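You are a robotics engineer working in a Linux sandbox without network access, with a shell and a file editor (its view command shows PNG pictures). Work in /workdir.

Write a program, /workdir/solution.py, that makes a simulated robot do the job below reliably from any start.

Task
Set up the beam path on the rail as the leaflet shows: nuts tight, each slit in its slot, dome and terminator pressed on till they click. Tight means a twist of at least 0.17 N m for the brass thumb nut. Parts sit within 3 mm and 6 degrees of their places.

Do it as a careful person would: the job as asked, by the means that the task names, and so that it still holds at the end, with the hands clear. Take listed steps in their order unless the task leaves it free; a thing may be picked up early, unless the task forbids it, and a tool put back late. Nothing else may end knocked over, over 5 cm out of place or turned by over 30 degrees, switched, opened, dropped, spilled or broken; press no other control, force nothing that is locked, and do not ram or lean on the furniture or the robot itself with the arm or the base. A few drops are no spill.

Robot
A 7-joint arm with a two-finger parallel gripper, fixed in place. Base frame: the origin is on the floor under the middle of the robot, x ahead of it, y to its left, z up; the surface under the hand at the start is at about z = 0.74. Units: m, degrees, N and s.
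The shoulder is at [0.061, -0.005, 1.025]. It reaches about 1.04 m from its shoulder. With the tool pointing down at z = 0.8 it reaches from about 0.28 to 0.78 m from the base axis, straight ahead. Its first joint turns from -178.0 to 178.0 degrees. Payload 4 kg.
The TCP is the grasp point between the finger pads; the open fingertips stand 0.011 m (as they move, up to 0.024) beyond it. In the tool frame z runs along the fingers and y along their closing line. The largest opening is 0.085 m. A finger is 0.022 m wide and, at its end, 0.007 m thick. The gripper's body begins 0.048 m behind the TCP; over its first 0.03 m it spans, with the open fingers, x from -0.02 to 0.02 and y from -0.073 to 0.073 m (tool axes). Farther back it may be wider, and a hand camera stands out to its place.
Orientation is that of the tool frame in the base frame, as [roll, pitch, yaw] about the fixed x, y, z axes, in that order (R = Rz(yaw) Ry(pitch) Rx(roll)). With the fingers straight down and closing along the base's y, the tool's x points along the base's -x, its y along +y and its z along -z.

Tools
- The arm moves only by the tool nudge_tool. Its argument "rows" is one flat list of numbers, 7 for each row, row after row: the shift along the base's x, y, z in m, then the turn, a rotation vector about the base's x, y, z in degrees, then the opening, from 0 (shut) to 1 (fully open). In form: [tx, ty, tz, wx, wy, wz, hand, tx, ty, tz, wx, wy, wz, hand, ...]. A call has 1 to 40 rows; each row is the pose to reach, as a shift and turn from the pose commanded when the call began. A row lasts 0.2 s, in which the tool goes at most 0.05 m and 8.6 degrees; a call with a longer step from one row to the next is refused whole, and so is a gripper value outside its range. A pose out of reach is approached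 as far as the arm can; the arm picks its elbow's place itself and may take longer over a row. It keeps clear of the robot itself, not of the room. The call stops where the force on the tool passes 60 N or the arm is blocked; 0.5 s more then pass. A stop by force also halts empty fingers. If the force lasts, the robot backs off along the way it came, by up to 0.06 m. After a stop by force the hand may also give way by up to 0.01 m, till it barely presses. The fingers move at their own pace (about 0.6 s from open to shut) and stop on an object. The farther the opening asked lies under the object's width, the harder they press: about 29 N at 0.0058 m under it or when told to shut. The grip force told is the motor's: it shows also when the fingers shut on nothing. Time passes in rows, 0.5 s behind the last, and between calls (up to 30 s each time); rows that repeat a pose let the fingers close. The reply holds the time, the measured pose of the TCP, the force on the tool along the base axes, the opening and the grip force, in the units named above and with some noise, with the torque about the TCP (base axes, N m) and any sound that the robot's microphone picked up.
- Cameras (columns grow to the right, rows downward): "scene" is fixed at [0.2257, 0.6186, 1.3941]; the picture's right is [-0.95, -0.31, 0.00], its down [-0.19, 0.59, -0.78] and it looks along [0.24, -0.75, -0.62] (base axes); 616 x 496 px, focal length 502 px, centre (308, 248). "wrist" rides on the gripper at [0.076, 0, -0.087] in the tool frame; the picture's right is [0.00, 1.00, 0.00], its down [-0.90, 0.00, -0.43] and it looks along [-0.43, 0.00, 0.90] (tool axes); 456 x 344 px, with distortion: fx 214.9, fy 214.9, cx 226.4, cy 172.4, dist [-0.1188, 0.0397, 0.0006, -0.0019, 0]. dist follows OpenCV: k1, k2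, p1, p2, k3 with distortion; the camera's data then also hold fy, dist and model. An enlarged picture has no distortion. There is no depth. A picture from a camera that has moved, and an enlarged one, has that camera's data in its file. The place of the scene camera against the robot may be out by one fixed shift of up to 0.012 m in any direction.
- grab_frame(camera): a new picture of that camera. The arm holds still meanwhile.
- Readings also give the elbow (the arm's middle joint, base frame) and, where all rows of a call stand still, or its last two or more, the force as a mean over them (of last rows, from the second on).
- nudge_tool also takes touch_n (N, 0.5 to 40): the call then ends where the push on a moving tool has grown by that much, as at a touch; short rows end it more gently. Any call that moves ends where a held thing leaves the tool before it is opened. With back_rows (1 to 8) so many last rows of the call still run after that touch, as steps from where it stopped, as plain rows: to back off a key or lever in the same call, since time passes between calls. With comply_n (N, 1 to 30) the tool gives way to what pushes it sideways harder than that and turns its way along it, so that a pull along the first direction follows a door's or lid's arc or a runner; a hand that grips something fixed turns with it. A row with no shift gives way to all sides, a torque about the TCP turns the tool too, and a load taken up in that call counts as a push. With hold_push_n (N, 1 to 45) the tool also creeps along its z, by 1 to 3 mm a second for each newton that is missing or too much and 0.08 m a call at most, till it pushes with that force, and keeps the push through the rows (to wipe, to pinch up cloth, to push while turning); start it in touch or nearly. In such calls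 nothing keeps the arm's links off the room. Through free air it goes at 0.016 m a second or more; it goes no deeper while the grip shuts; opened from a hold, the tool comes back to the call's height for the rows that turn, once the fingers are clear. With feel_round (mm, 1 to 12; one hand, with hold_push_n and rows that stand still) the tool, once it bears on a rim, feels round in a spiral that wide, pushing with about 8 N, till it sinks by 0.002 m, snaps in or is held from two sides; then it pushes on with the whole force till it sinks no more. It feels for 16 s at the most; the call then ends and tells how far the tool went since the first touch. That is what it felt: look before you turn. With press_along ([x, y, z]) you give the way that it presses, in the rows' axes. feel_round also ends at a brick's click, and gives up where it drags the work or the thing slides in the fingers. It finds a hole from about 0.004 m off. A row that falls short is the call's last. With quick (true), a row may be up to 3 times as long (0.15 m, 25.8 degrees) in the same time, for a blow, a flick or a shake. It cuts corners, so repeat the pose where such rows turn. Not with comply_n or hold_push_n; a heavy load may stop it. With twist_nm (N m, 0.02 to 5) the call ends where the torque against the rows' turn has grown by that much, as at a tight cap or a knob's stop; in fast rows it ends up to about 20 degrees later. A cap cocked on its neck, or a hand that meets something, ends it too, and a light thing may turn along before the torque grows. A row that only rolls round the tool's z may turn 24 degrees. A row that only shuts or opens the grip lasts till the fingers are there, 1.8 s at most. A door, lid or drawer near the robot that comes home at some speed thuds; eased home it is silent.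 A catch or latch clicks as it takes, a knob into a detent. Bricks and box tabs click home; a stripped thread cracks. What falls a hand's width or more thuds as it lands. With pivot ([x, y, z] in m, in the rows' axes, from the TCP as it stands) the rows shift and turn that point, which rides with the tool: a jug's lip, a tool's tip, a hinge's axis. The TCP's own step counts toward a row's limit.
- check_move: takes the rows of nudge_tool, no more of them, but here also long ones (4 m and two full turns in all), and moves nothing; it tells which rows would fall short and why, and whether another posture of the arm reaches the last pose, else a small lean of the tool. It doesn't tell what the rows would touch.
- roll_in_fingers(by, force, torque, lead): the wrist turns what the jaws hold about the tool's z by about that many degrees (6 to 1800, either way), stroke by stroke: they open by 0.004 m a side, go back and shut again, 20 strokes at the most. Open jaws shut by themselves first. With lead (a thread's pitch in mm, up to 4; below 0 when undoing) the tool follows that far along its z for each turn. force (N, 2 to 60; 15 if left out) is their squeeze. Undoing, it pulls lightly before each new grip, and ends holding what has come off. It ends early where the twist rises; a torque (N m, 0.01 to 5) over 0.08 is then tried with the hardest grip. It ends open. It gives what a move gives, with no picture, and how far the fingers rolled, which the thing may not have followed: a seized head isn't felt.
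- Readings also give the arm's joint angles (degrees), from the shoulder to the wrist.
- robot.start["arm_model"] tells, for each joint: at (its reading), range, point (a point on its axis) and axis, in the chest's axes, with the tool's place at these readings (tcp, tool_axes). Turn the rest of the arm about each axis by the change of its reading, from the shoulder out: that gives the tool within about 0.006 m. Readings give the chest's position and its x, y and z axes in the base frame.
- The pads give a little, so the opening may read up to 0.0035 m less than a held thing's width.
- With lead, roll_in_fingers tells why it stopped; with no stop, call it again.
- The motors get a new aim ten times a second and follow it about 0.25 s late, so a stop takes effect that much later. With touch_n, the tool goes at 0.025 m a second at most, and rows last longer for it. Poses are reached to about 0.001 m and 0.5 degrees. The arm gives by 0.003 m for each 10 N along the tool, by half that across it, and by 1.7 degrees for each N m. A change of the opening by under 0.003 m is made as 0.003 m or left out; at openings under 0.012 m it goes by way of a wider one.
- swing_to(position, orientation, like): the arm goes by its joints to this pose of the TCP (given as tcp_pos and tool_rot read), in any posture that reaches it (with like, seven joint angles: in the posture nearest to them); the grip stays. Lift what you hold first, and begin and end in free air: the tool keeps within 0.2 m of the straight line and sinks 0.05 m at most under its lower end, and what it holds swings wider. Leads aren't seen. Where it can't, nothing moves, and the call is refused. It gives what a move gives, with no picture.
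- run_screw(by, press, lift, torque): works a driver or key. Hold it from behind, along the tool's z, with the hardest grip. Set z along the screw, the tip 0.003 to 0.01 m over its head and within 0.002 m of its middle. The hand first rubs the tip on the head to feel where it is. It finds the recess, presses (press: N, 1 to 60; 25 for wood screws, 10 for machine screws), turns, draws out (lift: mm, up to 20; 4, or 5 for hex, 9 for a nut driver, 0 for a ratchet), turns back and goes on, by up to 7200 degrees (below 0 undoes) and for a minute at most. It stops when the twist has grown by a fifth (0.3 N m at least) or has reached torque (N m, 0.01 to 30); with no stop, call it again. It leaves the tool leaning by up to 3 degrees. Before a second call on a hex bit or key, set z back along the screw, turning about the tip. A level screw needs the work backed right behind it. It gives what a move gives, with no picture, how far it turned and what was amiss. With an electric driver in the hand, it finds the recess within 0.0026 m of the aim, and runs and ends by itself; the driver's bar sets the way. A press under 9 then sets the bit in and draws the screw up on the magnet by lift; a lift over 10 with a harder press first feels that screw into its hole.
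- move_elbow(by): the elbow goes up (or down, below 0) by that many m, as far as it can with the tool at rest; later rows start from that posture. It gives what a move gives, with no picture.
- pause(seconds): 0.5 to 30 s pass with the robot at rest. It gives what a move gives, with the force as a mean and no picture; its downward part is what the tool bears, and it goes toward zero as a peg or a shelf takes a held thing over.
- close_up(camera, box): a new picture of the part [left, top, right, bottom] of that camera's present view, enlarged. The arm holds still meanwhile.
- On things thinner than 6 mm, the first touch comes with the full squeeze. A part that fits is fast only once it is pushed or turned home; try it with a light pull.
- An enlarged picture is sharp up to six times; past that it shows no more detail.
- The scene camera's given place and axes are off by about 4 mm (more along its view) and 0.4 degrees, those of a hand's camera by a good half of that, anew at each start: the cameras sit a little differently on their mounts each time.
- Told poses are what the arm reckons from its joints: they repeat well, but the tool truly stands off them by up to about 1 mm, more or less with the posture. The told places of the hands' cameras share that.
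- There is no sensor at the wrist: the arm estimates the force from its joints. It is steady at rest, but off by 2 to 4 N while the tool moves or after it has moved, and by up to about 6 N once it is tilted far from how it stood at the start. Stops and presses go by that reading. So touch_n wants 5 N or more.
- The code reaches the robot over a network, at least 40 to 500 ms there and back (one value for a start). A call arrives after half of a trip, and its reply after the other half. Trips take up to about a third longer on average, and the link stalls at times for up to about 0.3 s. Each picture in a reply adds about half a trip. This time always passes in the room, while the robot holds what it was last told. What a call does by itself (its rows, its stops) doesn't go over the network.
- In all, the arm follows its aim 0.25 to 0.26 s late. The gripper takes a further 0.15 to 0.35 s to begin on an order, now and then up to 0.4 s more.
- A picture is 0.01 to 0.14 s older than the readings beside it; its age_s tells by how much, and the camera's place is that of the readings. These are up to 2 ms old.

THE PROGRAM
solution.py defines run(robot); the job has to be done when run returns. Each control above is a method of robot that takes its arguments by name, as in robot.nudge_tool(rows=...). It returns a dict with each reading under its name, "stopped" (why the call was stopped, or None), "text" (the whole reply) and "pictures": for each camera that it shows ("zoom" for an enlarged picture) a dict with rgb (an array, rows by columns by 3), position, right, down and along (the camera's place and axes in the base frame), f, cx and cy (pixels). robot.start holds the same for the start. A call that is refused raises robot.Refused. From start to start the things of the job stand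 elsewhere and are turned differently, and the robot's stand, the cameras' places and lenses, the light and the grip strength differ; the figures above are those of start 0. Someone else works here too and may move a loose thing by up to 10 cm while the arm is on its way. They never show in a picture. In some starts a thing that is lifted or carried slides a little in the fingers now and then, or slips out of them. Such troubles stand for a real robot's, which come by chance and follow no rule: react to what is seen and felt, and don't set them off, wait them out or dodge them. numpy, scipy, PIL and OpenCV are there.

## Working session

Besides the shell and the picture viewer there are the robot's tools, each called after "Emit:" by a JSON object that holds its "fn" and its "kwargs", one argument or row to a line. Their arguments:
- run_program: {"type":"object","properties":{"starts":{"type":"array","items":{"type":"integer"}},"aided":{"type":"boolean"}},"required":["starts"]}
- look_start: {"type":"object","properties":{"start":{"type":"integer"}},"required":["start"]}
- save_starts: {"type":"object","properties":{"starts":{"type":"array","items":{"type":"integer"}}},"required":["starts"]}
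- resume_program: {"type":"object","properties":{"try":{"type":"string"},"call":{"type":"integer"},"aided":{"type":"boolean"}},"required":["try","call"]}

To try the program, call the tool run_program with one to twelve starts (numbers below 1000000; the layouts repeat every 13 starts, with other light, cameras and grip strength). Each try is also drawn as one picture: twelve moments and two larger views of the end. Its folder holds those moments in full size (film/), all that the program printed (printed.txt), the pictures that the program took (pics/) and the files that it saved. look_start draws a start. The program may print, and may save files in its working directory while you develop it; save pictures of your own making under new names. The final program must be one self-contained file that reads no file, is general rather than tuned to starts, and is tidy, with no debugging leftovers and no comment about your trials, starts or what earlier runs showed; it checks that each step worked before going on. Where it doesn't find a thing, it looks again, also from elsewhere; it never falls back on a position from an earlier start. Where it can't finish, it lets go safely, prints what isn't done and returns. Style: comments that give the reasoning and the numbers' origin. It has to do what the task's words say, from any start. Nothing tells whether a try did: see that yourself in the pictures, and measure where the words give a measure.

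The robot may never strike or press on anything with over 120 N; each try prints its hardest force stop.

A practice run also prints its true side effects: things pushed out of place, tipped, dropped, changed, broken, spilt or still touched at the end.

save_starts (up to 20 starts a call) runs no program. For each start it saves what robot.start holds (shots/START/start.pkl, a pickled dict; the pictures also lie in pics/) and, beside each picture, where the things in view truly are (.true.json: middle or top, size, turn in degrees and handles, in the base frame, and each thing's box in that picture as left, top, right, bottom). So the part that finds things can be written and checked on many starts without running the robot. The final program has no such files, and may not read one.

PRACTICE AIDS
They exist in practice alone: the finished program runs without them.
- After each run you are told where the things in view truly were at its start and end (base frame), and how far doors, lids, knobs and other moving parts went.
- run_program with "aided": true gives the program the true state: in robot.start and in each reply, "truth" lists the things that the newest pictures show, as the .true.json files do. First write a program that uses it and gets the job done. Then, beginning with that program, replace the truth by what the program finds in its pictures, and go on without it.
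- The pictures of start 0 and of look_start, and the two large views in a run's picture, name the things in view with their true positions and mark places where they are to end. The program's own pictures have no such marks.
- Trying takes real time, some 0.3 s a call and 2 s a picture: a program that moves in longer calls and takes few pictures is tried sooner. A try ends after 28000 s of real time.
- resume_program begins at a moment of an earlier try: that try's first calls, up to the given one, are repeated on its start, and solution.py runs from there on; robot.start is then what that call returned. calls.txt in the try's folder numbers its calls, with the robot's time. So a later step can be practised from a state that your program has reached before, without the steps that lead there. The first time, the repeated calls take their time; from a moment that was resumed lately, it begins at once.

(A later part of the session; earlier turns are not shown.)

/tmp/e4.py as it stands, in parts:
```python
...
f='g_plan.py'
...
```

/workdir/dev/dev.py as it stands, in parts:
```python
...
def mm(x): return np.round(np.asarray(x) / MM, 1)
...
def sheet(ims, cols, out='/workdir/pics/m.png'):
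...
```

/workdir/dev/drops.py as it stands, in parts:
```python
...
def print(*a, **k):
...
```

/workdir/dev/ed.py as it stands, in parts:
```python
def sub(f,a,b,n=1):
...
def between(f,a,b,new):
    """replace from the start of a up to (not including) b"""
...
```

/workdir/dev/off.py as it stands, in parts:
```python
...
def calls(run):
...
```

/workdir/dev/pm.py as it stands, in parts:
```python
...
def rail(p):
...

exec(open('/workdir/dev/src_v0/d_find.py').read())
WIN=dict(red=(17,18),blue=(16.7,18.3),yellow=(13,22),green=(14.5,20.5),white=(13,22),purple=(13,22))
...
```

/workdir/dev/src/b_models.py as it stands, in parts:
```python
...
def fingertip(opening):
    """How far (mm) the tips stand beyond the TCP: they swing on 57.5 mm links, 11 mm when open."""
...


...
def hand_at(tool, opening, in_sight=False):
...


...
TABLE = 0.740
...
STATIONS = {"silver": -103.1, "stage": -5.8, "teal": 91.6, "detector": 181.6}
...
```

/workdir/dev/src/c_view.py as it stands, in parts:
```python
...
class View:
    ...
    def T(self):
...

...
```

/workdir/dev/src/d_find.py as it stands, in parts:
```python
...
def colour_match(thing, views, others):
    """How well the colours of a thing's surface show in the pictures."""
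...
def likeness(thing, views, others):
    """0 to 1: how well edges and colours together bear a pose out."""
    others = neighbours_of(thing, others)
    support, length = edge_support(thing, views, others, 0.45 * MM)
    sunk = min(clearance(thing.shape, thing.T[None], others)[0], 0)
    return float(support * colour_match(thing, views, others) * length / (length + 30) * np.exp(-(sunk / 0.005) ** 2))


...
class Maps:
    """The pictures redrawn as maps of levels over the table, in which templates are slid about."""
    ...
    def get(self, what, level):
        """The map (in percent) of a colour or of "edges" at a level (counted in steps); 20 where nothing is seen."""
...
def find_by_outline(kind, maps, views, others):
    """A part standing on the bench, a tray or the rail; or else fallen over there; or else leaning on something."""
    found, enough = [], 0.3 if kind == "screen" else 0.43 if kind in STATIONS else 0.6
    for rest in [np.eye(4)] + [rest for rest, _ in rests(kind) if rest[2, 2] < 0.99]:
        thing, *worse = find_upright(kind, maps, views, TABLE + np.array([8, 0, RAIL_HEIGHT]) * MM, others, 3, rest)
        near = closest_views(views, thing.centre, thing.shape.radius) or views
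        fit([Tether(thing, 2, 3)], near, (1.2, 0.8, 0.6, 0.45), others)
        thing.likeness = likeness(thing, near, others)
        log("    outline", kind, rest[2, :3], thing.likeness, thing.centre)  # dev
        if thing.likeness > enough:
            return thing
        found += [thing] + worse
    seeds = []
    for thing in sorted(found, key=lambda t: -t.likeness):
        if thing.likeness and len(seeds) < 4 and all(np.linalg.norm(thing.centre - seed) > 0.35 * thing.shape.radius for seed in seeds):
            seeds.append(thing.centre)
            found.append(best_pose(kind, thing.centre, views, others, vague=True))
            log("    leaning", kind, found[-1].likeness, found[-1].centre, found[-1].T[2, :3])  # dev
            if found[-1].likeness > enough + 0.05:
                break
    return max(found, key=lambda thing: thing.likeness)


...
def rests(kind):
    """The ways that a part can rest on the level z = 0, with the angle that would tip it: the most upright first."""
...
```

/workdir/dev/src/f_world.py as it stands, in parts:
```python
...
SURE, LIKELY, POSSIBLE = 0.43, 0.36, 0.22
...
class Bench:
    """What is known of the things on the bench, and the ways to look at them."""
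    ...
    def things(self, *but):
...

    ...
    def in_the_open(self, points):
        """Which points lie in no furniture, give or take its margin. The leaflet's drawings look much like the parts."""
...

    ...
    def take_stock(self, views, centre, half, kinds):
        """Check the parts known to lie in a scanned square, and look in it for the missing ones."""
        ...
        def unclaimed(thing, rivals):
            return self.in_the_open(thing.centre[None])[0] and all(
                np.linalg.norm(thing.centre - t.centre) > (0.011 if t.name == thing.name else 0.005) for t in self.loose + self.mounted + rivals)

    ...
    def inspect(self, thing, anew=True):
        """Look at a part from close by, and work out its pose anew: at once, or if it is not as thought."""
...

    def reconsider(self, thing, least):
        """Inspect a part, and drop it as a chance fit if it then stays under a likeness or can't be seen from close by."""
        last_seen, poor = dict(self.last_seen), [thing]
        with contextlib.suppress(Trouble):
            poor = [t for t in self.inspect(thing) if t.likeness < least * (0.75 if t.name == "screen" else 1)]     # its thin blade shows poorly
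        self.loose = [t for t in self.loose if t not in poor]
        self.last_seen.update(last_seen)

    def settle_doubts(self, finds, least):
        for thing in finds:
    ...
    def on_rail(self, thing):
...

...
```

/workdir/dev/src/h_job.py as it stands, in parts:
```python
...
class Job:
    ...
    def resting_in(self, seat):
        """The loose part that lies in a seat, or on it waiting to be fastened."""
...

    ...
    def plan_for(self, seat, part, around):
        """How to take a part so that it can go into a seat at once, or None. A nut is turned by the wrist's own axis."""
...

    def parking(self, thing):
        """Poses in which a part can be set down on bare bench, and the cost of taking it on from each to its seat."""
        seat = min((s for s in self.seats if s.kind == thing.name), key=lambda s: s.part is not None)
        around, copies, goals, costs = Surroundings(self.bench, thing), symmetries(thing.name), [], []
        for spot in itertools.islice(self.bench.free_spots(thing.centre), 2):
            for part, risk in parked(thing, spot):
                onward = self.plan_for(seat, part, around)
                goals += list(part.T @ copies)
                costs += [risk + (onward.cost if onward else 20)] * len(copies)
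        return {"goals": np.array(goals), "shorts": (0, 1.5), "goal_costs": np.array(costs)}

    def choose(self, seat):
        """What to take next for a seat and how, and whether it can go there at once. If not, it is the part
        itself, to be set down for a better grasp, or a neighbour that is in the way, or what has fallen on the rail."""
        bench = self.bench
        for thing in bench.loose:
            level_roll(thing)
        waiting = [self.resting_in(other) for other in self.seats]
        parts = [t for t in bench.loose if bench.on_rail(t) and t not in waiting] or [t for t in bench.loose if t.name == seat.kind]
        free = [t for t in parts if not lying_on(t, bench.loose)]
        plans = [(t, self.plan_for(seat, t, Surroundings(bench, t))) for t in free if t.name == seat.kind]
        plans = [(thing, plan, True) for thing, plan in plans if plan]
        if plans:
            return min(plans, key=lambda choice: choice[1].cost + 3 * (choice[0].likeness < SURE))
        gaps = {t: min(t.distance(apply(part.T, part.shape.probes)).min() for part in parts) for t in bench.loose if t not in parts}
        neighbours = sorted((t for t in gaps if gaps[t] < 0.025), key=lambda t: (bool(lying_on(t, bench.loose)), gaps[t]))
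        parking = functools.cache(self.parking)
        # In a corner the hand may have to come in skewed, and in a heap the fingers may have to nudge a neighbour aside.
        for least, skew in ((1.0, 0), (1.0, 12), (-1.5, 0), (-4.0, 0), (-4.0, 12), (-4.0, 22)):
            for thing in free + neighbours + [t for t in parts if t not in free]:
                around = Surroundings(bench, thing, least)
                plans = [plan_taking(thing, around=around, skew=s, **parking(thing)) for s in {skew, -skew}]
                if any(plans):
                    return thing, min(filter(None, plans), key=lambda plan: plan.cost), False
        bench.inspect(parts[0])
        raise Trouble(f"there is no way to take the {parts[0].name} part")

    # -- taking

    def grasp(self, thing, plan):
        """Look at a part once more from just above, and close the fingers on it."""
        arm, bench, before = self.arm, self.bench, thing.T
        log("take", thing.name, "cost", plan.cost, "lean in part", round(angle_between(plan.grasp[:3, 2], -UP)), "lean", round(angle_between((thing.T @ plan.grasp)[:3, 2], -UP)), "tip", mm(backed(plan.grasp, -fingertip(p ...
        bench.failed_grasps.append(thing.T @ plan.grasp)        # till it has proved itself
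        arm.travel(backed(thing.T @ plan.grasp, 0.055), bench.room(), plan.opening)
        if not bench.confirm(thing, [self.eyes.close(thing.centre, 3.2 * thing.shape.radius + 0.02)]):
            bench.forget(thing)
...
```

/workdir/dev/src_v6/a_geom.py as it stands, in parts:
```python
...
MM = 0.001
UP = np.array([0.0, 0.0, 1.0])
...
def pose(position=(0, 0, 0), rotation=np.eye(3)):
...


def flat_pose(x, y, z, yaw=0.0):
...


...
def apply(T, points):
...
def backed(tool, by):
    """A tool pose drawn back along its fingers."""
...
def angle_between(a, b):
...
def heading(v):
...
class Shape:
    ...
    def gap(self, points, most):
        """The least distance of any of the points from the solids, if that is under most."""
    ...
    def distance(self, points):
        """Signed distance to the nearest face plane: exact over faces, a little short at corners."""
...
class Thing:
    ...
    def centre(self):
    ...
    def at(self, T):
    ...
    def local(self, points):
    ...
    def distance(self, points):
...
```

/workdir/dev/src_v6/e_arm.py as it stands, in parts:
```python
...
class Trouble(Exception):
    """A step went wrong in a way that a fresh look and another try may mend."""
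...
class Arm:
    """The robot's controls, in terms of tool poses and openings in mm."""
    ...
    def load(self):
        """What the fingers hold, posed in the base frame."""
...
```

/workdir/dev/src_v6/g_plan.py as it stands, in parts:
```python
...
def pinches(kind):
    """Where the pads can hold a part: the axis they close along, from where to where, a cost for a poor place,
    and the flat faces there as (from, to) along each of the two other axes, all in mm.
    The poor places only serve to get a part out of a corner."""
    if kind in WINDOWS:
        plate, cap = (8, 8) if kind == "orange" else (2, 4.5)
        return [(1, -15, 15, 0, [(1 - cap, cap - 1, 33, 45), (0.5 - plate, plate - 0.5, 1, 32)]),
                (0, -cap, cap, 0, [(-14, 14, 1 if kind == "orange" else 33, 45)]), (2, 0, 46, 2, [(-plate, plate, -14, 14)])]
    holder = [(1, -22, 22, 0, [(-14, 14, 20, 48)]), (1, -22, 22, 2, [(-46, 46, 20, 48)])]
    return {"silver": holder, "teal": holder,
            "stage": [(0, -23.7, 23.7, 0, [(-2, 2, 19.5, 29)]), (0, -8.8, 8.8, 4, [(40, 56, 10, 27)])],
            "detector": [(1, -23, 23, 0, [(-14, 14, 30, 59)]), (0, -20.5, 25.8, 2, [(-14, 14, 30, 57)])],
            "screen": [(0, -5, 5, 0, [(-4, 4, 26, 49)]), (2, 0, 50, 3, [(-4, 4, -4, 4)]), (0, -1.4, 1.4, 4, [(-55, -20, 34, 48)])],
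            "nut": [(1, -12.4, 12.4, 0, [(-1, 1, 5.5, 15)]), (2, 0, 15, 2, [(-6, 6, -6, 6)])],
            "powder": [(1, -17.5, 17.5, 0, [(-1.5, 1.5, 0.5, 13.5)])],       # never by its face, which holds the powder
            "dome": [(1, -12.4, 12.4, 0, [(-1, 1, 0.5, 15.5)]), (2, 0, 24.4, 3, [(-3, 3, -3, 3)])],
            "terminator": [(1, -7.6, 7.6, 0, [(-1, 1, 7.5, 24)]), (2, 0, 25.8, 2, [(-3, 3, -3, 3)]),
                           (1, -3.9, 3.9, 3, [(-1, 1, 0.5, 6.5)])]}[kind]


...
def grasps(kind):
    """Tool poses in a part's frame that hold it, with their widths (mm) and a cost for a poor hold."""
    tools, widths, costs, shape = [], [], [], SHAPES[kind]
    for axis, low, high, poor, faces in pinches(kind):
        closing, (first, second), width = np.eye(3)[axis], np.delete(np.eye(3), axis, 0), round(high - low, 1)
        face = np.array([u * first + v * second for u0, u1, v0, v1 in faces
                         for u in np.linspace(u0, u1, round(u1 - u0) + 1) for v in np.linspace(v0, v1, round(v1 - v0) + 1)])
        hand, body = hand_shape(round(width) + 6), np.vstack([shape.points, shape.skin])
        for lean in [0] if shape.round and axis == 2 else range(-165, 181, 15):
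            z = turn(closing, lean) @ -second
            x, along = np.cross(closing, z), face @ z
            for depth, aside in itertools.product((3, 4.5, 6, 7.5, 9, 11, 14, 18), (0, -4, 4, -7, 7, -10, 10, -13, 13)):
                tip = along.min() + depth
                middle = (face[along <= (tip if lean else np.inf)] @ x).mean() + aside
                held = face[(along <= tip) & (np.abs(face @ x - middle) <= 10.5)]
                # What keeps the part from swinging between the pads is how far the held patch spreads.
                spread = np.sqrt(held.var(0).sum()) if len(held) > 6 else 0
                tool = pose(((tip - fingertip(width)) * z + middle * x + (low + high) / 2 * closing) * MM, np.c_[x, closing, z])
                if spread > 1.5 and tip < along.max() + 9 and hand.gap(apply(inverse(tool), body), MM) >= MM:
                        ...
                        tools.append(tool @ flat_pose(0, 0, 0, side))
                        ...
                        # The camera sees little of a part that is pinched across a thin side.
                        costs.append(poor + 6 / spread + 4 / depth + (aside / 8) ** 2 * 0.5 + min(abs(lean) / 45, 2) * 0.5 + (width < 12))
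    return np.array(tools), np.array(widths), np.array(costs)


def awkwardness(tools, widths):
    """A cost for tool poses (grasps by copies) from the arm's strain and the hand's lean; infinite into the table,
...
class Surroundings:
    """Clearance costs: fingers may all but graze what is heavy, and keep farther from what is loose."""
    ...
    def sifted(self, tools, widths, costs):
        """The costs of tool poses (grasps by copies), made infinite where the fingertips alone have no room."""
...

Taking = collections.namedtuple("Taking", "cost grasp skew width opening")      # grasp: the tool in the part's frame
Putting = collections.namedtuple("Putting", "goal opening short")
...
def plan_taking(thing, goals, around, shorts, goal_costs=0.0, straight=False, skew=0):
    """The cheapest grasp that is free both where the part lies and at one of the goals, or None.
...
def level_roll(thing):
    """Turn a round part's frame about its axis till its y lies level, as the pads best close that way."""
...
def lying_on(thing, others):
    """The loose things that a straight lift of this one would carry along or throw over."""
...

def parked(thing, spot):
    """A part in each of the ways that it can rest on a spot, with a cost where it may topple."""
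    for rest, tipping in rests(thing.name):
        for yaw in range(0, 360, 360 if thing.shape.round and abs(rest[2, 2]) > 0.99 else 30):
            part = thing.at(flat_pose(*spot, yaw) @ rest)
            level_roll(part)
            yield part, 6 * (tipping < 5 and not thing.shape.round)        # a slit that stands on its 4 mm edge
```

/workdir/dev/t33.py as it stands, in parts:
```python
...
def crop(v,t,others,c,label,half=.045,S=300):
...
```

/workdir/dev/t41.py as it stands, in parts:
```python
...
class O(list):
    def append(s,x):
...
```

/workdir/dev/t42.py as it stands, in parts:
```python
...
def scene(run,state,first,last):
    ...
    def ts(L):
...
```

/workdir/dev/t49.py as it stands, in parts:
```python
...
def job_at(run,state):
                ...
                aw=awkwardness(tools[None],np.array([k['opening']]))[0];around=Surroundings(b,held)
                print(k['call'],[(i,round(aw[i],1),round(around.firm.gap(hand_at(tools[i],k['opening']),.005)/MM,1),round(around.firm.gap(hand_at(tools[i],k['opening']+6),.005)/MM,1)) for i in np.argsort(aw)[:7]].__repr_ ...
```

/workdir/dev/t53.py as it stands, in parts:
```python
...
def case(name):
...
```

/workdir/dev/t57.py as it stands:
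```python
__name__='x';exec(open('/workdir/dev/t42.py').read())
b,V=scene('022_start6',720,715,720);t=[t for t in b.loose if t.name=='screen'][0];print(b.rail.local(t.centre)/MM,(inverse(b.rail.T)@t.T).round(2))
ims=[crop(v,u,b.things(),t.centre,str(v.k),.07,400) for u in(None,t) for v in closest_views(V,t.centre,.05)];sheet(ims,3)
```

View /workdir/pics/m.png

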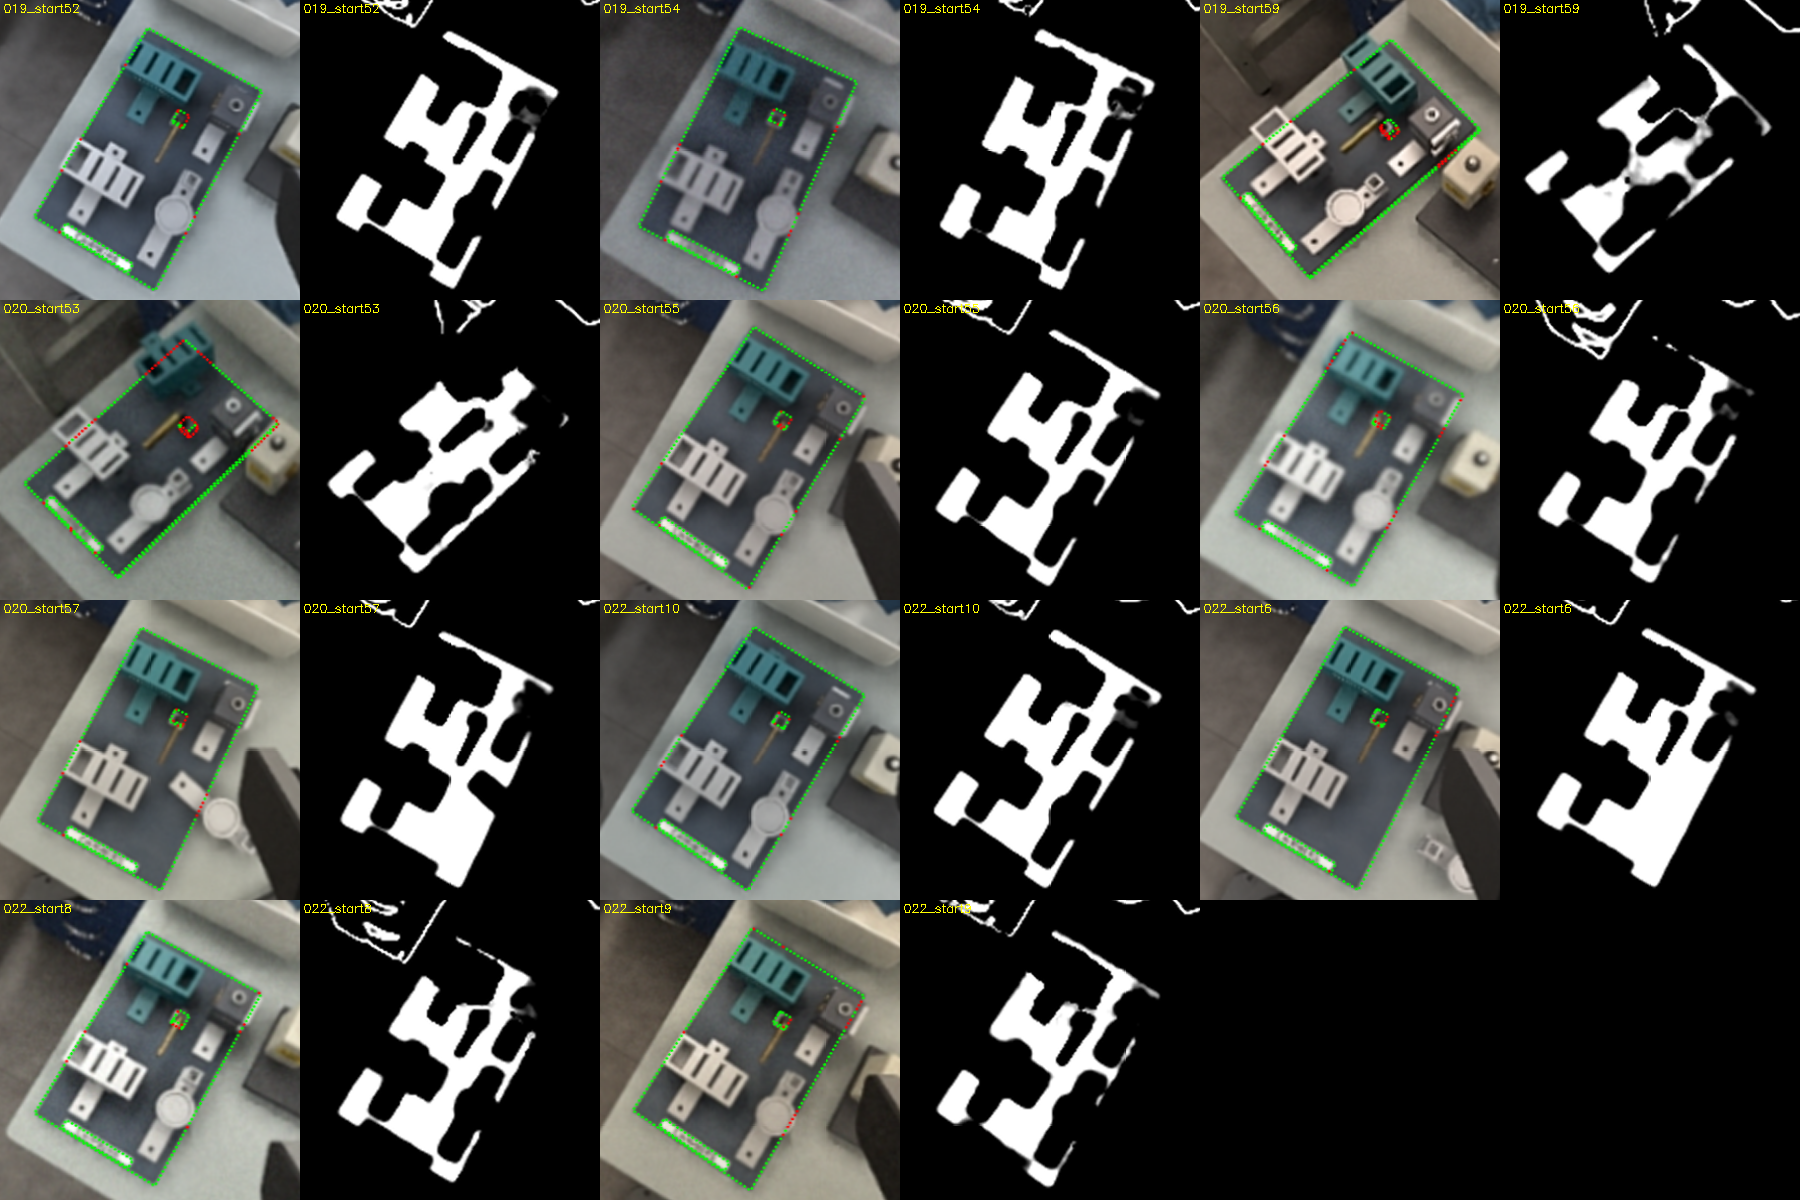

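```bash
cd /workdir; export OMP_NUM_THREADS=1 OPENBLAS_NUM_THREADS=1; ls runs/022_start6/state7*; sed -i "s/scene('022_start6',720,715,720)/scene('022_start6',726,721,726)/" dev/t57.py; python3 dev/t57.py
```

```text
runs/022_start6/state726.pkl
runs/022_start6/state732.pkl
runs/022_start6/state738.pkl
runs/022_start6/state744.pkl
runs/022_start6/state750.pkl
runs/022_start6/state756.pkl
runs/022_start6/state762.pkl
runs/022_start6/state768.pkl
runs/022_start6/state774.pkl
runs/022_start6/state780.pkl
runs/022_start6/state786.pkl
runs/022_start6/state792.pkl
runs/022_start6/state798.pkl
[-157.94    -8.695    9.647] [[ 0.98 -0.15  0.08 -0.16]
 [ 0.17  0.86 -0.49  0.03]
 [ 0.    0.49  0.87  0.  ]
 [ 0.    0.    0.    1.  ]]
```

View /workdir/pics/m.png

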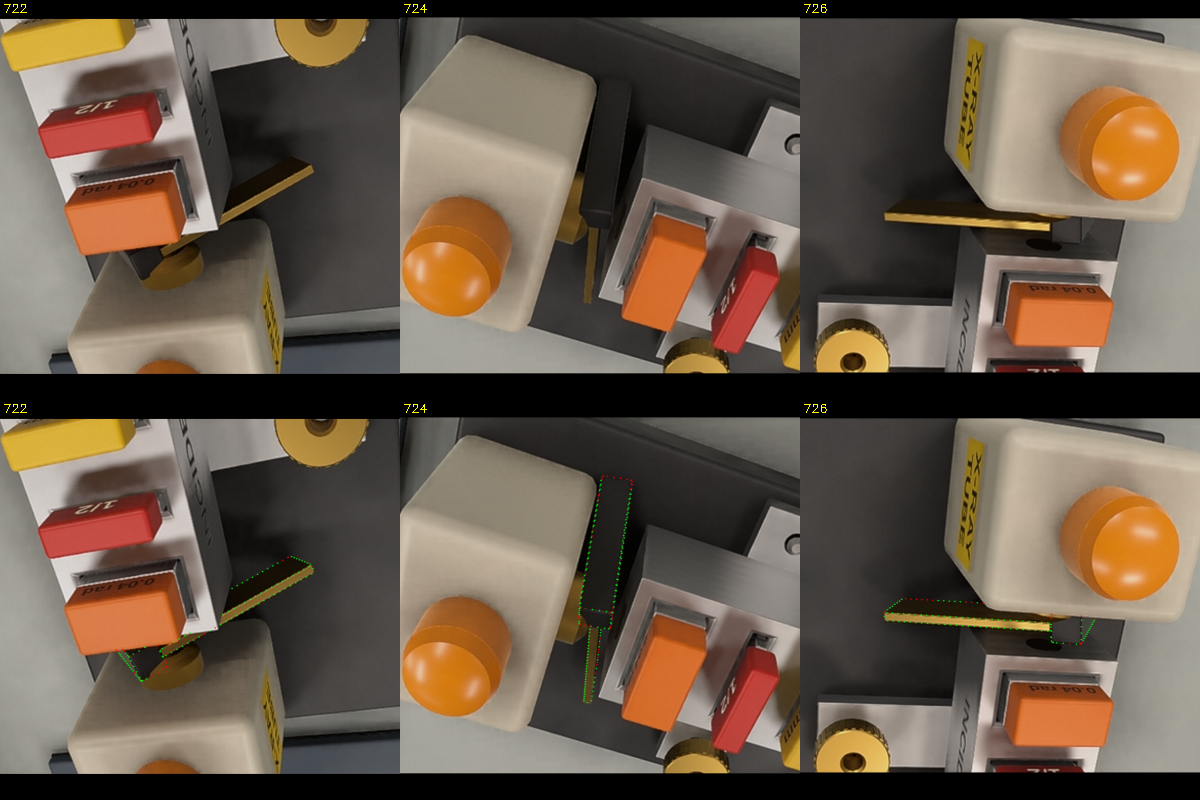

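```bash
cd /workdir; export OMP_NUM_THREADS=1 OPENBLAS_NUM_THREADS=1; python3 - <<'E'
exec(open('/workdir/dev/ed.py').read())
between('g_plan.py','def parked(',None,'''def parked(thing, spot):
    """A part in each of the ways that it can rest on a spot, with a cost where it may topple; and last, just as it lies."""
    R = thing.T[:3, :3]
    as_it_lies = pose(-np.r_[(R @ thing.shape.centre)[:2], (thing.shape.corners @ R[2]).min()], R)
    for rest, tipping in rests(thing.name) + [(as_it_lies, 0)]:
        for yaw in range(0, 360, 360 if thing.shape.round and abs(rest[2, 2]) > 0.99 else 30):
            part = thing.at(flat_pose(*spot, yaw) @ rest)
            level_roll(part)
            yield part, TOPPLES if not tipping else 6 * (tipping < 5 and not thing.shape.round)      # a slit on its 4 mm edge
''')
sub('g_plan.py','''Taking = collections''','''TOPPLES = 20                                # the cost of setting a part down where it can't stay, or can't be taken on
Taking = collections''')
sub('h_job.py','''                onward = self.plan_for(seat, part, around)
''','''                onward = risk < TOPPLES and self.plan_for(seat, part, around)
''')
sub('h_job.py','''(onward.cost if onward else 20)''','''(onward.cost if onward else TOPPLES)''')
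E
cat > dev/t58.py <<'E'
__name__='x';exec(open('/workdir/dev/t49.py').read())
job=job_at('022_start6',726);seat=[s for s in job.seats if s.kind=='screen'][0];t0=time.time()
thing,plan,direct=job.choose(seat);print(thing.name,direct,plan.cost,plan.width,plan.opening,angle_between((thing.T@plan.grasp)[:3,2],-UP),time.time()-t0)
E
python3 dev/t58.py 2>&1 | tail -3; for d in runs/01[5-9]* runs/02[01]*; do grep -A3 -E "TROUBLE.*slipped" $d/log.txt | grep -E "hunt|TROUBLE" | cut -c1-80 | sed "s/^/$(basename $d) /"; done | grep -v INJECT | head -40; grep -c INJECT runs/01[5-9]*/log.txt | grep -v ":0"
```

```text
    except self.robot.Refused as refusal:
           ^^^^^^^^^^^^^^^^^^
AttributeError: type object 'Rb' has no attribute 'Refused'
019_start54 [71 212s] TROUBLE the silver part slipped out of the fingers
019_start54 [71 212s] hunt silver [ 0.51  -0.011  0.814]
019_start59 [343 1872s] TROUBLE the yellow part slipped out of the fingers
019_start59 [343 1872s] hunt yellow [0.36  0.411 0.856]
019_start59 [496 2280s] TROUBLE the powder part slipped out of the fingers
019_start59 [496 2280s] hunt powder [0.554 0.109 0.832]
019_start59 [512 2303s] hunt powder [ 0.678 -0.024  0.74 ]
020_start55 [321 1613s] TROUBLE the yellow part slipped out of the fingers
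020_start55 [321 1613s] hunt yellow [ 0.488 -0.228  0.871]
020_start56 [186 2285s] TROUBLE the silver part slipped out of the fingers
020_start56 [186 2285s] hunt silver [ 0.421 -0.042  0.785]
```

```bash
cd /workdir; export OMP_NUM_THREADS=1 OPENBLAS_NUM_THREADS=1; cat > dev/t58.py <<'E'
__name__='x';exec(open('/workdir/dev/t49.py').read())
job=job_at('022_start6',726);b=job.bench;t=[t for t in b.loose if t.name=='screen'][0]
tools,widths,costs=grasps('screen');print(len(tools),collections.Counter(widths))
picks=(t.T@tools)[:,None];aw=awkwardness(picks,widths)[:,0];print('reach',collections.Counter(widths[np.isfinite(aw)]))
around=Surroundings(b,t,-4);s=around.sifted(picks,widths,aw[:,None].copy())[:,0];print('sifted',collections.Counter(widths[np.isfinite(s)]))
R=[]
for k in np.flatnonzero(np.isfinite(aw)):
    g=[min(around.firm.gap(hand_at(backed(picks[k,0],bk),widths[k]+sp),.005) for bk in (0,.012,.03,.055))/MM for sp in(0,6)]
    R.append((round(min(g),1),round(g[0],1),widths[k],round(angle_between(picks[k,0][:3,2],-UP)),mm(b.rail.local(apply(picks[k,0],(0,0,fingertip(widths[k])*MM)))).tolist()))
for r in sorted(R,reverse=True)[:8]: print(r)
print(heading(b.rail.T[:3,0]),b.rail.centre)
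E
python3 dev/t58.py 2>&1 | tail -14 | sed 's/np.float64//g'
```

```text
8056 Counter({(10.0): 3180, (50.0): 2710, (2.8): 2166})
reach Counter({(10.0): 227, (2.8): 145})
sifted Counter({(2.8): 1})
((-0.5), (0.0), (2.8), 15, [-153.5, -33.9, 9.6])
((-0.6), (-0.1), (2.8), 15, [-153.5, -33.8, 16.9])
((-0.6), (-0.1), (2.8), 15, [-153.5, -33.8, 13.8])
((-1.4), (-0.9), (2.8), 15, [-153.7, -33.0, 19.2])
((-2.7), (-2.2), (2.8), 15, [-153.9, -31.7, 21.1])
((-3.4), (-2.8), (2.8), 15, [-154.0, -31.1, 10.4])
((-3.5), (-2.9), (2.8), 15, [-154.0, -30.9, 14.5])
((-3.5), (-2.9), (2.8), 15, [-154.0, -31.0, 17.6])
-87.83733496335027 [ 0.554 -0.159  0.794]
```

```bash
cd /workdir; export OMP_NUM_THREADS=1 OPENBLAS_NUM_THREADS=1; python3 - <<'E'
exec(open('/workdir/dev/ed.py').read())
sub('g_plan.py','''(2, 0, 50, 3, [(-4, 4, -4, 4)]), (0, -1.4, 1.4, 4, [(-55, -20, 34, 48)])],''','''(2, 0, 50, 3, [(-4, 4, -4, 4)]), (0, -1.4, 1.4, 4, [(-55, -20, 34, 48)]),
                       (0, -1.4, 1.4, 4, [(-61, -50, 34, 48)]), (0, -5, 5, 4, [(-4, 4, 1, 14)])],''')
between('h_job.py','    def choose(','    # -- taking','''    def choose(self, seat):
        """What to take next for a seat and how, and whether it can go there at once. What has fallen on the rail comes first."""
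        bench = self.bench
        for thing in bench.loose:
            level_roll(thing)
        waiting = [self.resting_in(other) for other in self.seats]
        strays, own = [t for t in bench.loose if bench.on_rail(t) and t not in waiting], [t for t in bench.loose if t.name == seat.kind]
        choice = (strays and self.choose_among(seat, strays)) or (own != strays and self.choose_among(seat, own))
        if not choice:
            bench.reconsider(own[0], LIKELY)
            raise Trouble(f"there is no way to take the {seat.kind} part")
        return choice

    def choose_among(self, seat, parts):
        """One of some parts that can go straight to a seat; else one to be set down for a better grasp, or a neighbour in the way."""
        bench = self.bench
        free = [t for t in parts if not lying_on(t, bench.loose)]
        plans = [(t, self.plan_for(seat, t, Surroundings(bench, t))) for t in free if t.name == seat.kind]
        plans = [(thing, plan, True) for thing, plan in plans if plan]
        if plans:
            return min(plans, key=lambda choice: choice[1].cost + 3 * (choice[0].likeness < SURE))
        gaps = {t: min(t.distance(apply(part.T, part.shape.probes)).min() for part in parts) for t in bench.loose if t not in parts}
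        neighbours = sorted((t for t in gaps if gaps[t] < 0.025), key=lambda t: (bool(lying_on(t, bench.loose)), gaps[t]))
        parking = functools.cache(self.parking)
        # In a corner the hand may have to come in skewed or to graze its sides, and in a heap to nudge a neighbour aside.
        for least, least_firm, skew in ((1, 0.6, 0), (1, 0.6, 12), (-1.5, 0.6, 0), (-4, 0.6, 0), (-4, 0.6, 12), (-4, 0.6, 22),
                                        (-4, -0.8, 0), (-4, -0.8, 12), (-4, -0.8, 32)):
            for thing in free + neighbours + [t for t in parts if t not in free]:
                around = Surroundings(bench, thing, least, least_firm)
                plans = [plan_taking(thing, around=around, skew=s, **parking(thing)) for s in {skew, -skew}]
                if any(plans):
                    return thing, min(filter(None, plans), key=lambda plan: plan.cost), False
        return None

''')
E
cat > dev/t59.py <<'E'
__name__='x';exec(open('/workdir/dev/t49.py').read())
job=job_at(sys.argv[1],int(sys.argv[2]));seat=[s for s in job.seats if s.part is None][0];t0=time.time()
thing,plan,direct=job.choose(seat);print(thing.name,direct,plan.cost,plan.width,plan.opening,angle_between((thing.T@plan.grasp)[:3,2],-UP),time.time()-t0)
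E
python3 dev/t59.py 022_start6 726 2>&1 | tail -3; python3 dev/sumlog.py 022_start6 | grep -B3 -A8 "purple part" | head -40; grep -E "take (purple|green)" -A4 runs/022_start6/log.txt | cut -c1-200 | head -40
```

```text
screen True 7.427003888299679 2.8 14.8 14.661799195954316 2.87756085395813
[488 1539s] TROUBLE the green part slipped out of the fingers
[488 1539s] hunt green [ 0.564 -0.348  0.882]
[555 1805s]   parked at [0.2 0.4 0.4] [-3.4 -2.4  1.7]
[567 1855s] TROUBLE the fingers did not close properly on the purple part
[567 1855s] hunt purple [ 0.48  -0.374  0.743]
[591 1933s] TROUBLE the fingers did not close properly on the purple part
[591 1933s] hunt purple [ 0.489 -0.39   0.743]
[696 2245s] INJECT screen [ 0.593 -0.025  0.873]
[698 2254s] TROUBLE the screen part slipped out of the fingers
[698 2254s] hunt screen [ 0.575 -0.08   0.891]
[714 2286s] found screen 0.392 [ 0.558 -0.001  0.769] tilt 29
[726 2328s] found screen 0.42 [ 0.558 -0.001  0.769] tilt 30
[726 2328s] TROUBLE there is no way to take the screen part
[732 2351s] found screen 0.403 [ 0.557 -0.001  0.769] tilt 30
[478 1512s] take green cost 3.78 lean in part 30 lean 30 tip [-2.2  0.  35.6] 30 42
[481 1519s] confirm green was 0.709 now 0.675 moved [-0.1  0.6  0. ] 0.78
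[483 1524s]   at grasp: touched False [-0.9  0.2  0.1] 0.306 joints [-32.7  63.7  25.7  55.8  -2.2  42.5 -48.8] force [-1.  -3.  -0.2]
[484 1527s]   width 30 of 30 force [-1.4 -3.   0.6]
[485 1528s]   held green support 0.73 0.75  change in tool [-0.1  0.2 -0.4] [-0.1 -2.   0.4]
--
[504 1564s] take green cost 13.7 lean in part 60 lean 5 tip [-3.8  0.  26.4] 30 42
[507 1570s] confirm green was 0.601 now 0.641 moved [-0.1 -0.2  0. ] 0.209
[509 1576s]   at grasp: touched False [-0.5 -0.3  0.4] 0.272 joints [-50.3  58.6 -22.3  65.4  19.3  55.7 128. ] force [-2.6 -0.6  0.5]
[510 1579s]   width 30 of 30 force [-2.8  0.9  0.2]
[511 1580s]   held green support 0.79 0.79  change in tool [-0.8 -0.3 -0.6] [-0.2 -0.7 -0.1]
--
[558 1822s] take purple cost 21 lean in part 90 lean 30 tip [ 4.8  2.9 23. ] 46 58
[562 1841s] confirm purple was 0.658 now 0.671 moved [ 0.9 -0.4  0.1] 0.458
[564 1846s]   at grasp: touched False [-0.2 -0.3 -0.2] 0.289 joints [-54.7  50.7   6.4  94.7 -56.2  43.3 -54.8] force [-3.6  0.3 -1.1]
[565 1851s]   width 14 of 46 force [-3.9  0.   6. ]
[567 1855s] TROUBLE the fingers did not close properly on the purple part
--
[583 1893s] take purple cost 14.3 lean in part 90 lean 5 tip [-0.5  0.  18.9] 30 42
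[586 1916s] confirm purple was 0.611 now 0.661 moved [-0.   0.1 -0.1] 0.363
[588 1921s]   at grasp: touched False [-0.3  0.3 -0.1] 0.109 joints [-38.4  56.9  11.1  68.4 -12.9  60.5 -27.6] force [-1.2 -0.9  1. ]
[589 1926s]   width 0 of 30 force [-2.6 -0.3  3.4]
[591 1933s] TROUBLE the fingers did not close properly on the purple part
--
[608 1962s] take purple cost 10.7 lean in part 30 lean 55 tip [-8.   0.  26.3] 30 42
[611 1974s]   elbow 0.0234 [-18.   53.2  14.5 140.8 -18.2 -62.4 -18.5]
[612 1975s] confirm purple was 0.609 now 0.542 moved [-0.6 -0.9  0. ] 0.417
[614 1980s]   at grasp: touched False [-0.5 -0.3 -0.2] 0.212 joints [-21.8  58.3  14.5 132.5 -15.9 -60.3 -17.6] force [-2.4 -1.6 -1.9]
[615 1983s]   width 30 of 30 force [-2.8 -1.8 -1.6]
```

```bash
cd /workdir; export OMP_NUM_THREADS=1 OPENBLAS_NUM_THREADS=1; cat > dev/t60.py <<'E'
__name__='x';exec(open('/workdir/dev/t42.py').read())
run='022_start6';C=calls(run);ims=[]
for state,k,g in((558,562,564),(583,586,588),(608,612,614)):
    st=sorted(int(f[-7:-4]) for f in glob.glob(f'/workdir/runs/{run}/state*.pkl'));s=min(x for x in st if x>=state-1)
    b,V=scene(run,s,k,k);ts=[t for t in b.loose if t.name=='purple']
    r=C[g][2];tool=pose(r['tcp_pos'],Rotation.from_euler('xyz',r['tool_rot'],degrees=True).as_matrix())
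    print(s,[(t.centre.round(4),t.T[2,:3].round(2)) for t in ts],'closing',tool[:3,1].round(2),'tool z',tool[:3,2].round(2),'tips z',[mm(apply(tool,(x*MM,y*MM,fingertip(w)*MM))[2]-TABLE) for w in (46 if g==564 else 30,) for x in(-11,11) for y in(-w/2,w/2)])
    c=apply(tool,(0,0,.02));ims.append(crop(V[0],ts[0] if ts else None,b.things(),c,str(k),.05,420))
sheet(ims,3)
E
python3 dev/t60.py | sed 's/np.float64//g'
```

```text
558 [(array([ 0.479, -0.374,  0.743]), array([ 1.  , -0.  ,  0.09]))] closing [-0.36  0.93 -0.02] tool z [ 0.48  0.17 -0.86] tips z [(13.9), (13.1), (2.8), (1.9)]
591 [] closing [-0.98 -0.18  0.02] tool z [-0.03  0.08 -1.  ] tips z [(3.8), (4.4), (2.0), (2.5)]
628 [] closing [-0.83 -0.56  0.  ] tool z [ 0.46 -0.68 -0.57] tips z [(2.2), (2.2), (20.3), (20.4)]
```

View /workdir/pics/m.png

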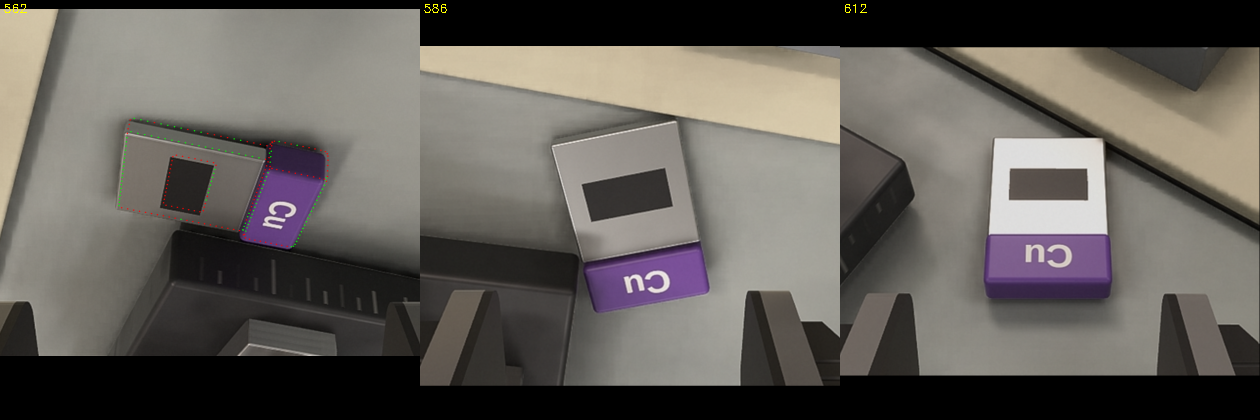

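```bash
cd /workdir; export OMP_NUM_THREADS=1 OPENBLAS_NUM_THREADS=1; python3 - <<'E'
exec(open('/workdir/dev/ed.py').read())
sub('g_plan.py','''                        costs.append(poor + 6 / spread + 4 / depth + ''','''                        costs.append(poor + 6 / spread + 4 / max(tip - (held @ z).min(), 1) + ''')
E
cat > dev/t61.py <<'E'
# the stored hunts through take_stock
__name__='x';exec(open('/workdir/dev/t53.py').read())
class Rb: start=pickle.load(open('/workdir/runs/022_start6/calls.pkl','rb'))[2]
for name in sys.argv[1:] or sorted(os.path.basename(f)[:-4] for f in glob.glob('/workdir/dev/drop/*.pkl')):
    d,V,others,furn=case(name);b=Bench(Arm(Rb));b.rail,b.tray,b.mat=others[:3];n=3+len(d['mounted']);b.mounted,b.loose,b.furniture=others[3:n],others[n:],furn
    for t,x in zip(b.loose,d['loose']): t.likeness=x[2]
    t0=time.time();new=b.take_stock(V,np.r_[d['centre'],.77],d['half'],[d['kind']])
    print(name,d['kind'],[(round(t.likeness,2),round(np.linalg.norm(t.centre-d['true'])/MM,1)) for t in new],'%.0fs'%(time.time()-t0),flush=True)
E
(python3 dev/t61.py > /tmp/t61.txt 2>&1; python3 dev/t32.py 0 > /tmp/t32_0.txt 2>&1) & python3 dev/t32.py 1 > /tmp/t32_1.txt 2>&1; wait; cat /tmp/t61.txt | sed 's/np.float64//g'; cut -c1-170 /tmp/t32_0.txt /tmp/t32_1.txt
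```

```text
a10 stage [(0.59, (0.5))] 13s
a6 stage [(0.74, (0.6))] 2s
a8 stage [(0.5, (1.0))] 18s
b6 detector [(0.43, (0.6))] 8s
b8 stage [(0.5, (0.7))] 12s
c6 screen [(0.35, (5.5))] 3s
n8 stage [(0.35, (1162.7))] 21s
n9a silver [(0.26, (1043.2))] 34s
n9b silver [(0.27, (965.6))] 26s
Traceback (most recent call last):
  File "/workdir/dev/t32.py", line 12, in <module>
    t1=time.time();b.take_stock(V,b.tray.centre,.27,SMALL)
                   ~~~~~~~~~~~~^^^^^^^^^^^^^^^^^^^^^^^^^^^
  File "/workdir/dev/src/f_world.py", line 223, in take_stock
    maps.allowed = self.in_the_open(maps.ground.reshape(-1, 3) + 0.01 * UP).reshape(maps.allowed.shape)
                   ~~~~~~~~~~~~~~~~^^^^^^^^^^^^^^^^^^^^^^^^^^^^^^^^^^^^^^^^
  File "/workdir/dev/src/f_world.py", line 98, in in_the_open
    return np.min([thing.distance(points) for thing in self.furniture], 0) > -0.008
           ~~~~~~^^^^^^^^^^^^^^^^^^^^^^^^^^^^^^^^^^^^^^^^^^^^^^^^^^^^^^^^^
ValueError: zero-size array to reduction operation minimum which has no identity
L00_010_start0 9+26s missing [] low [('silver', 0.46), ('screen', 0.43)] ['BAD stage d2.3 dt0 like 0.61', 'BAD teal d2.3 dt1 like 0.55', 'BAD detector d2.2 dt0 like 0.46'
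Traceback (most recent call last):
  File "/workdir/dev/t32.py", line 12, in <module>
    t1=time.time();b.take_stock(V,b.tray.centre,.27,SMALL)
                   ~~~~~~~~~~~~^^^^^^^^^^^^^^^^^^^^^^^^^^^
  File "/workdir/dev/src/f_world.py", line 223, in take_stock
    maps.allowed = self.in_the_open(maps.ground.reshape(-1, 3) + 0.01 * UP).reshape(maps.allowed.shape)
                   ~~~~~~~~~~~~~~~~^^^^^^^^^^^^^^^^^^^^^^^^^^^^^^^^^^^^^^^^
  File "/workdir/dev/src/f_world.py", line 98, in in_the_open
    return np.min([thing.distance(points) for thing in self.furniture], 0) > -0.008
           ~~~~~~^^^^^^^^^^^^^^^^^^^^^^^^^^^^^^^^^^^^^^^^^^^^^^^^^^^^^^^^^
ValueError: zero-size array to reduction operation minimum which has no identity
```

```bash
cd /workdir; export OMP_NUM_THREADS=1 OPENBLAS_NUM_THREADS=1; python3 - <<'E'
exec(open('/workdir/dev/ed.py').read())
sub('f_world.py','''        return np.min([thing.distance(points) for thing in self.furniture], 0) > -0.008''','''        return np.min([np.ones(len(points))] + [thing.distance(points) for thing in self.furniture], 0) > -0.008''')
sub('d_find.py','''    return float(support * colour_match(thing, views, others) * length / (length + 30) * np.exp(-(sunk / 0.005) ** 2))''',
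'''    usual = {"screen": 0.75, "detector": 0.87}.get(thing.name, 1)       # dark, rounded edges show less well than the others'
    return float(support / usual * colour_match(thing, views, others) * length / (length + 30) * np.exp(-(sunk / 0.005) ** 2))''')
sub('d_find.py','''    found, enough = [], 0.3 if kind == "screen" else 0.43 if kind in STATIONS else 0.6''','''    found, enough = [], 0.5 if kind in STATIONS or kind == "screen" else 0.6''')
sub('d_find.py','''            if found[-1].likeness > enough + 0.05:''','''            if found[-1].likeness > enough:''')
sub('f_world.py','''            poor = [t for t in self.inspect(thing) if t.likeness < least * (0.75 if t.name == "screen" else 1)]     # its thin blade shows poorly
''','''            poor = [t for t in self.inspect(thing) if t.likeness < least]
''')
sub('f_world.py','''        self.last_seen.update(last_seen)
''','''        self.last_seen.update(last_seen)
        return poor
''')
sub('f_world.py','''can't be seen from close by."""
        last_seen''','''can't be seen from close by.
        Gives what was dropped."""
        last_seen''')
sub('h_job.py','''            bench.reconsider(own[0], LIKELY)
''','''            bench.phantoms += bench.reconsider(own[0], SURE)
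''')
sub('f_world.py','''> (0.011 if t.name == thing.name else 0.005) for t in''','''> (0.011 if t.name == thing.name else 0.005) * max(t.shape.radius / 0.03, 1) for t in''') if False else None
E
cat > dev/t62.py <<'E'
# phantom likenesses: search each stored hunt for large kinds that aren't loose in it
__name__='x';exec(open('/workdir/dev/t53.py').read())
class Rb: start=pickle.load(open('/workdir/runs/022_start6/calls.pkl','rb'))[2]
for name in sys.argv[1:]:
    d,V,others,furn=case(name);b=Bench(Arm(Rb));b.furniture=furn;c=np.r_[d['centre'],.77]
    maps=Maps(V,c[:2]-.19,c[:2]+.19,2.5*MM);maps.allowed=b.in_the_open(maps.ground.reshape(-1,3)+.01*UP).reshape(maps.allowed.shape);out=[]
    for kind in ('stage','detector','screen'):
        t=find_by_outline(kind,maps,V,others);out.append((kind,round(t.likeness,2),t.centre.round(2).tolist(),bool(b.in_the_open(t.centre[None])[0])))
    print(name,out,flush=True)
E
(python3 dev/t61.py c6 b6 a10 > /tmp/t61.txt 2>&1; python3 dev/t62.py n8 n9a n9b >> /tmp/t61.txt 2>&1) & timeout 560 python3 dev/t32.py 1 > /tmp/t32_1.txt 2>&1; wait; cat /tmp/t61.txt | sed 's/np.float64//g'; cut -c1-200 /tmp/t32_1.txt
```

```text
c6 screen [(0.52, (0.6))] 16s
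b6 detector [(0.5, (0.5))] 36s
a10 stage [(0.59, (0.5))] 19s
n8 [('stage', 0.38, [0.87, -0.1, 0.76], True), ('detector', 0.36, [0.85, -0.22, 0.81], True), ('screen', 0.33, [0.8, 0.19, 0.75], True)]
n9a [('stage', 0.33, [0.48, -0.42, 0.77], True), ('detector', 0.35, [0.35, -0.46, 0.8], True), ('screen', 0.26, [0.47, -0.34, 0.78], True)]
n9b [('stage', 0.36, [0.74, -0.27, 0.76], True), ('detector', 0.35, [0.51, -0.42, 0.8], True), ('screen', 0.45, [0.5, -0.37, 0.77], True)]
L00_010_start0 40+35s missing [] low [('silver', 0.46)] ['BAD stage d2.3 dt0 like 0.61', 'BAD teal d2.3 dt1 like 0.55', 'BAD detector d2.2 dt0 like 0.53', 'BAD screen d2.4 dt1 like 0.58']
L01_005_start1 0+28s missing [] low [('terminator', 0.45)] []
L02_006_start2 0+16s missing [] low [('orange', 0.38)] []
L02_017_start41 11+18s missing [] low [] []
L03_016_start29 35+17s missing [] low [] ['BAD screen d2.2 dt1 like 0.49']
L04_006_start4 0+17s missing [] low [('powder', 0.38)] []
L04_017_start43 32+18s missing [] low [('powder', 0.38)] []
L06_006_start6 0+18s missing [] low [] []
L07_005_start7 0+16s missing [] low [('dome', 0.38)] []
L09_006_start9 0+17s missing [] low [] []
L11_006_start11 0+16s missing [] low [] []
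```

```bash
cd /workdir; export OMP_NUM_THREADS=1 OPENBLAS_NUM_THREADS=1; python3 - <<'E'
exec(open('/workdir/dev/ed.py').read())
sub('f_world.py''' if False else 'f_world.py','''for thing in self.furniture], 0) > -0.008''','''for thing in self.furniture], 0) > -0.014''')
sub('f_world.py','''self.in_the_open(thing.centre[None])[0] and all(''','''self.in_the_open(apply(thing.T, thing.shape.feelers)).all() and all(''')
sub('f_world.py','''maps.ground.reshape(-1, 3) + 0.01 * UP)''','''maps.ground.reshape(-1, 3))''')
E
(python3 dev/t61.py n8 > /tmp/t61.txt 2>&1; timeout 520 python3 dev/t32.py 0 > /tmp/t32_0.txt 2>&1) & timeout 570 python3 dev/dry.py 0,1,2,3,4,5,6,7,8,9,10,11,12 > /tmp/dry.txt 2>&1; wait; cat /tmp/t61.txt | sed 's/np.float64//g'; cut -c1-200 /tmp/t32_0.txt; cut -c1-220 /tmp/dry.txt | tail -30
```

```text
n8 stage [] 28s
L00_005_start0 0+32s missing [] low [] []
L00_017_start39 12+19s missing [] low [] []
L01_016_start27 46+29s missing [] low [('detector', 0.45), ('terminator', 0.44)] []
L02_016_start28 11+20s missing [] low [] []
L03_006_start3 0+17s missing [] low [] []
L03_017_start42 62+19s missing [] low [] []
Traceback (most recent call last):
  File "/workdir/dev/t32.py", line 12, in <module>
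    t1=time.time();b.take_stock(V,b.tray.centre,.27,SMALL)
                   ~~~~~~~~~~~~^^^^^^^^^^^^^^^^^^^^^^^^^^^
  File "/workdir/dev/src/f_world.py", line 226, in take_stock
    accept(candidates(kind), SURE + 0.05)
           ~~~~~~~~~~^^^^^^
  File "/workdir/dev/src/f_world.py", line 206, in candidates
    found += [thing] * unclaimed(thing, sure)
             ~~~~~~~~^~~~~~~~~~~~~~~~~~~~~~~~
TypeError: can't multiply sequence by non-int of type 'numpy.bool'
Traceback (most recent call last):
  File "/workdir/dev/dry.py", line 54, in <module>
    for L in sys.argv[1].split(','): dry(int(L),len(sys.argv)>2)
                                     ~~~^^^^^^^^^^^^^^^^^^^^^^^^
  File "/workdir/dev/dry.py", line 45, in dry
    for seat in job.seats: job.fill(seat)
                           ~~~~~~~~^^^^^^
  File "/workdir/dev/src/h_job.py", line 410, in fill
    self.work_on(seat)
    ~~~~~~~~~~~~^^^^^^
  File "/workdir/dev/src/h_job.py", line 372, in work_on
    bench.find_rail()
    ~~~~~~~~~~~~~~~^^
  File "/workdir/dev/src/f_world.py", line 324, in find_rail
    views = self.scan(centre, 0.24)
  File "/workdir/dev/src/f_world.py", line 168, in scan
    if len(by_station(views)) < 2:
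           ~~~~~~~~~~^^^^^^^
  File "/workdir/dev/src/d_find.py", line 22, in by_station
    groups.setdefault(id(view.shift), []).append(view)
                         ^^^^^^^^^^
AttributeError: 'NoneType' object has no attribute 'shift'
```

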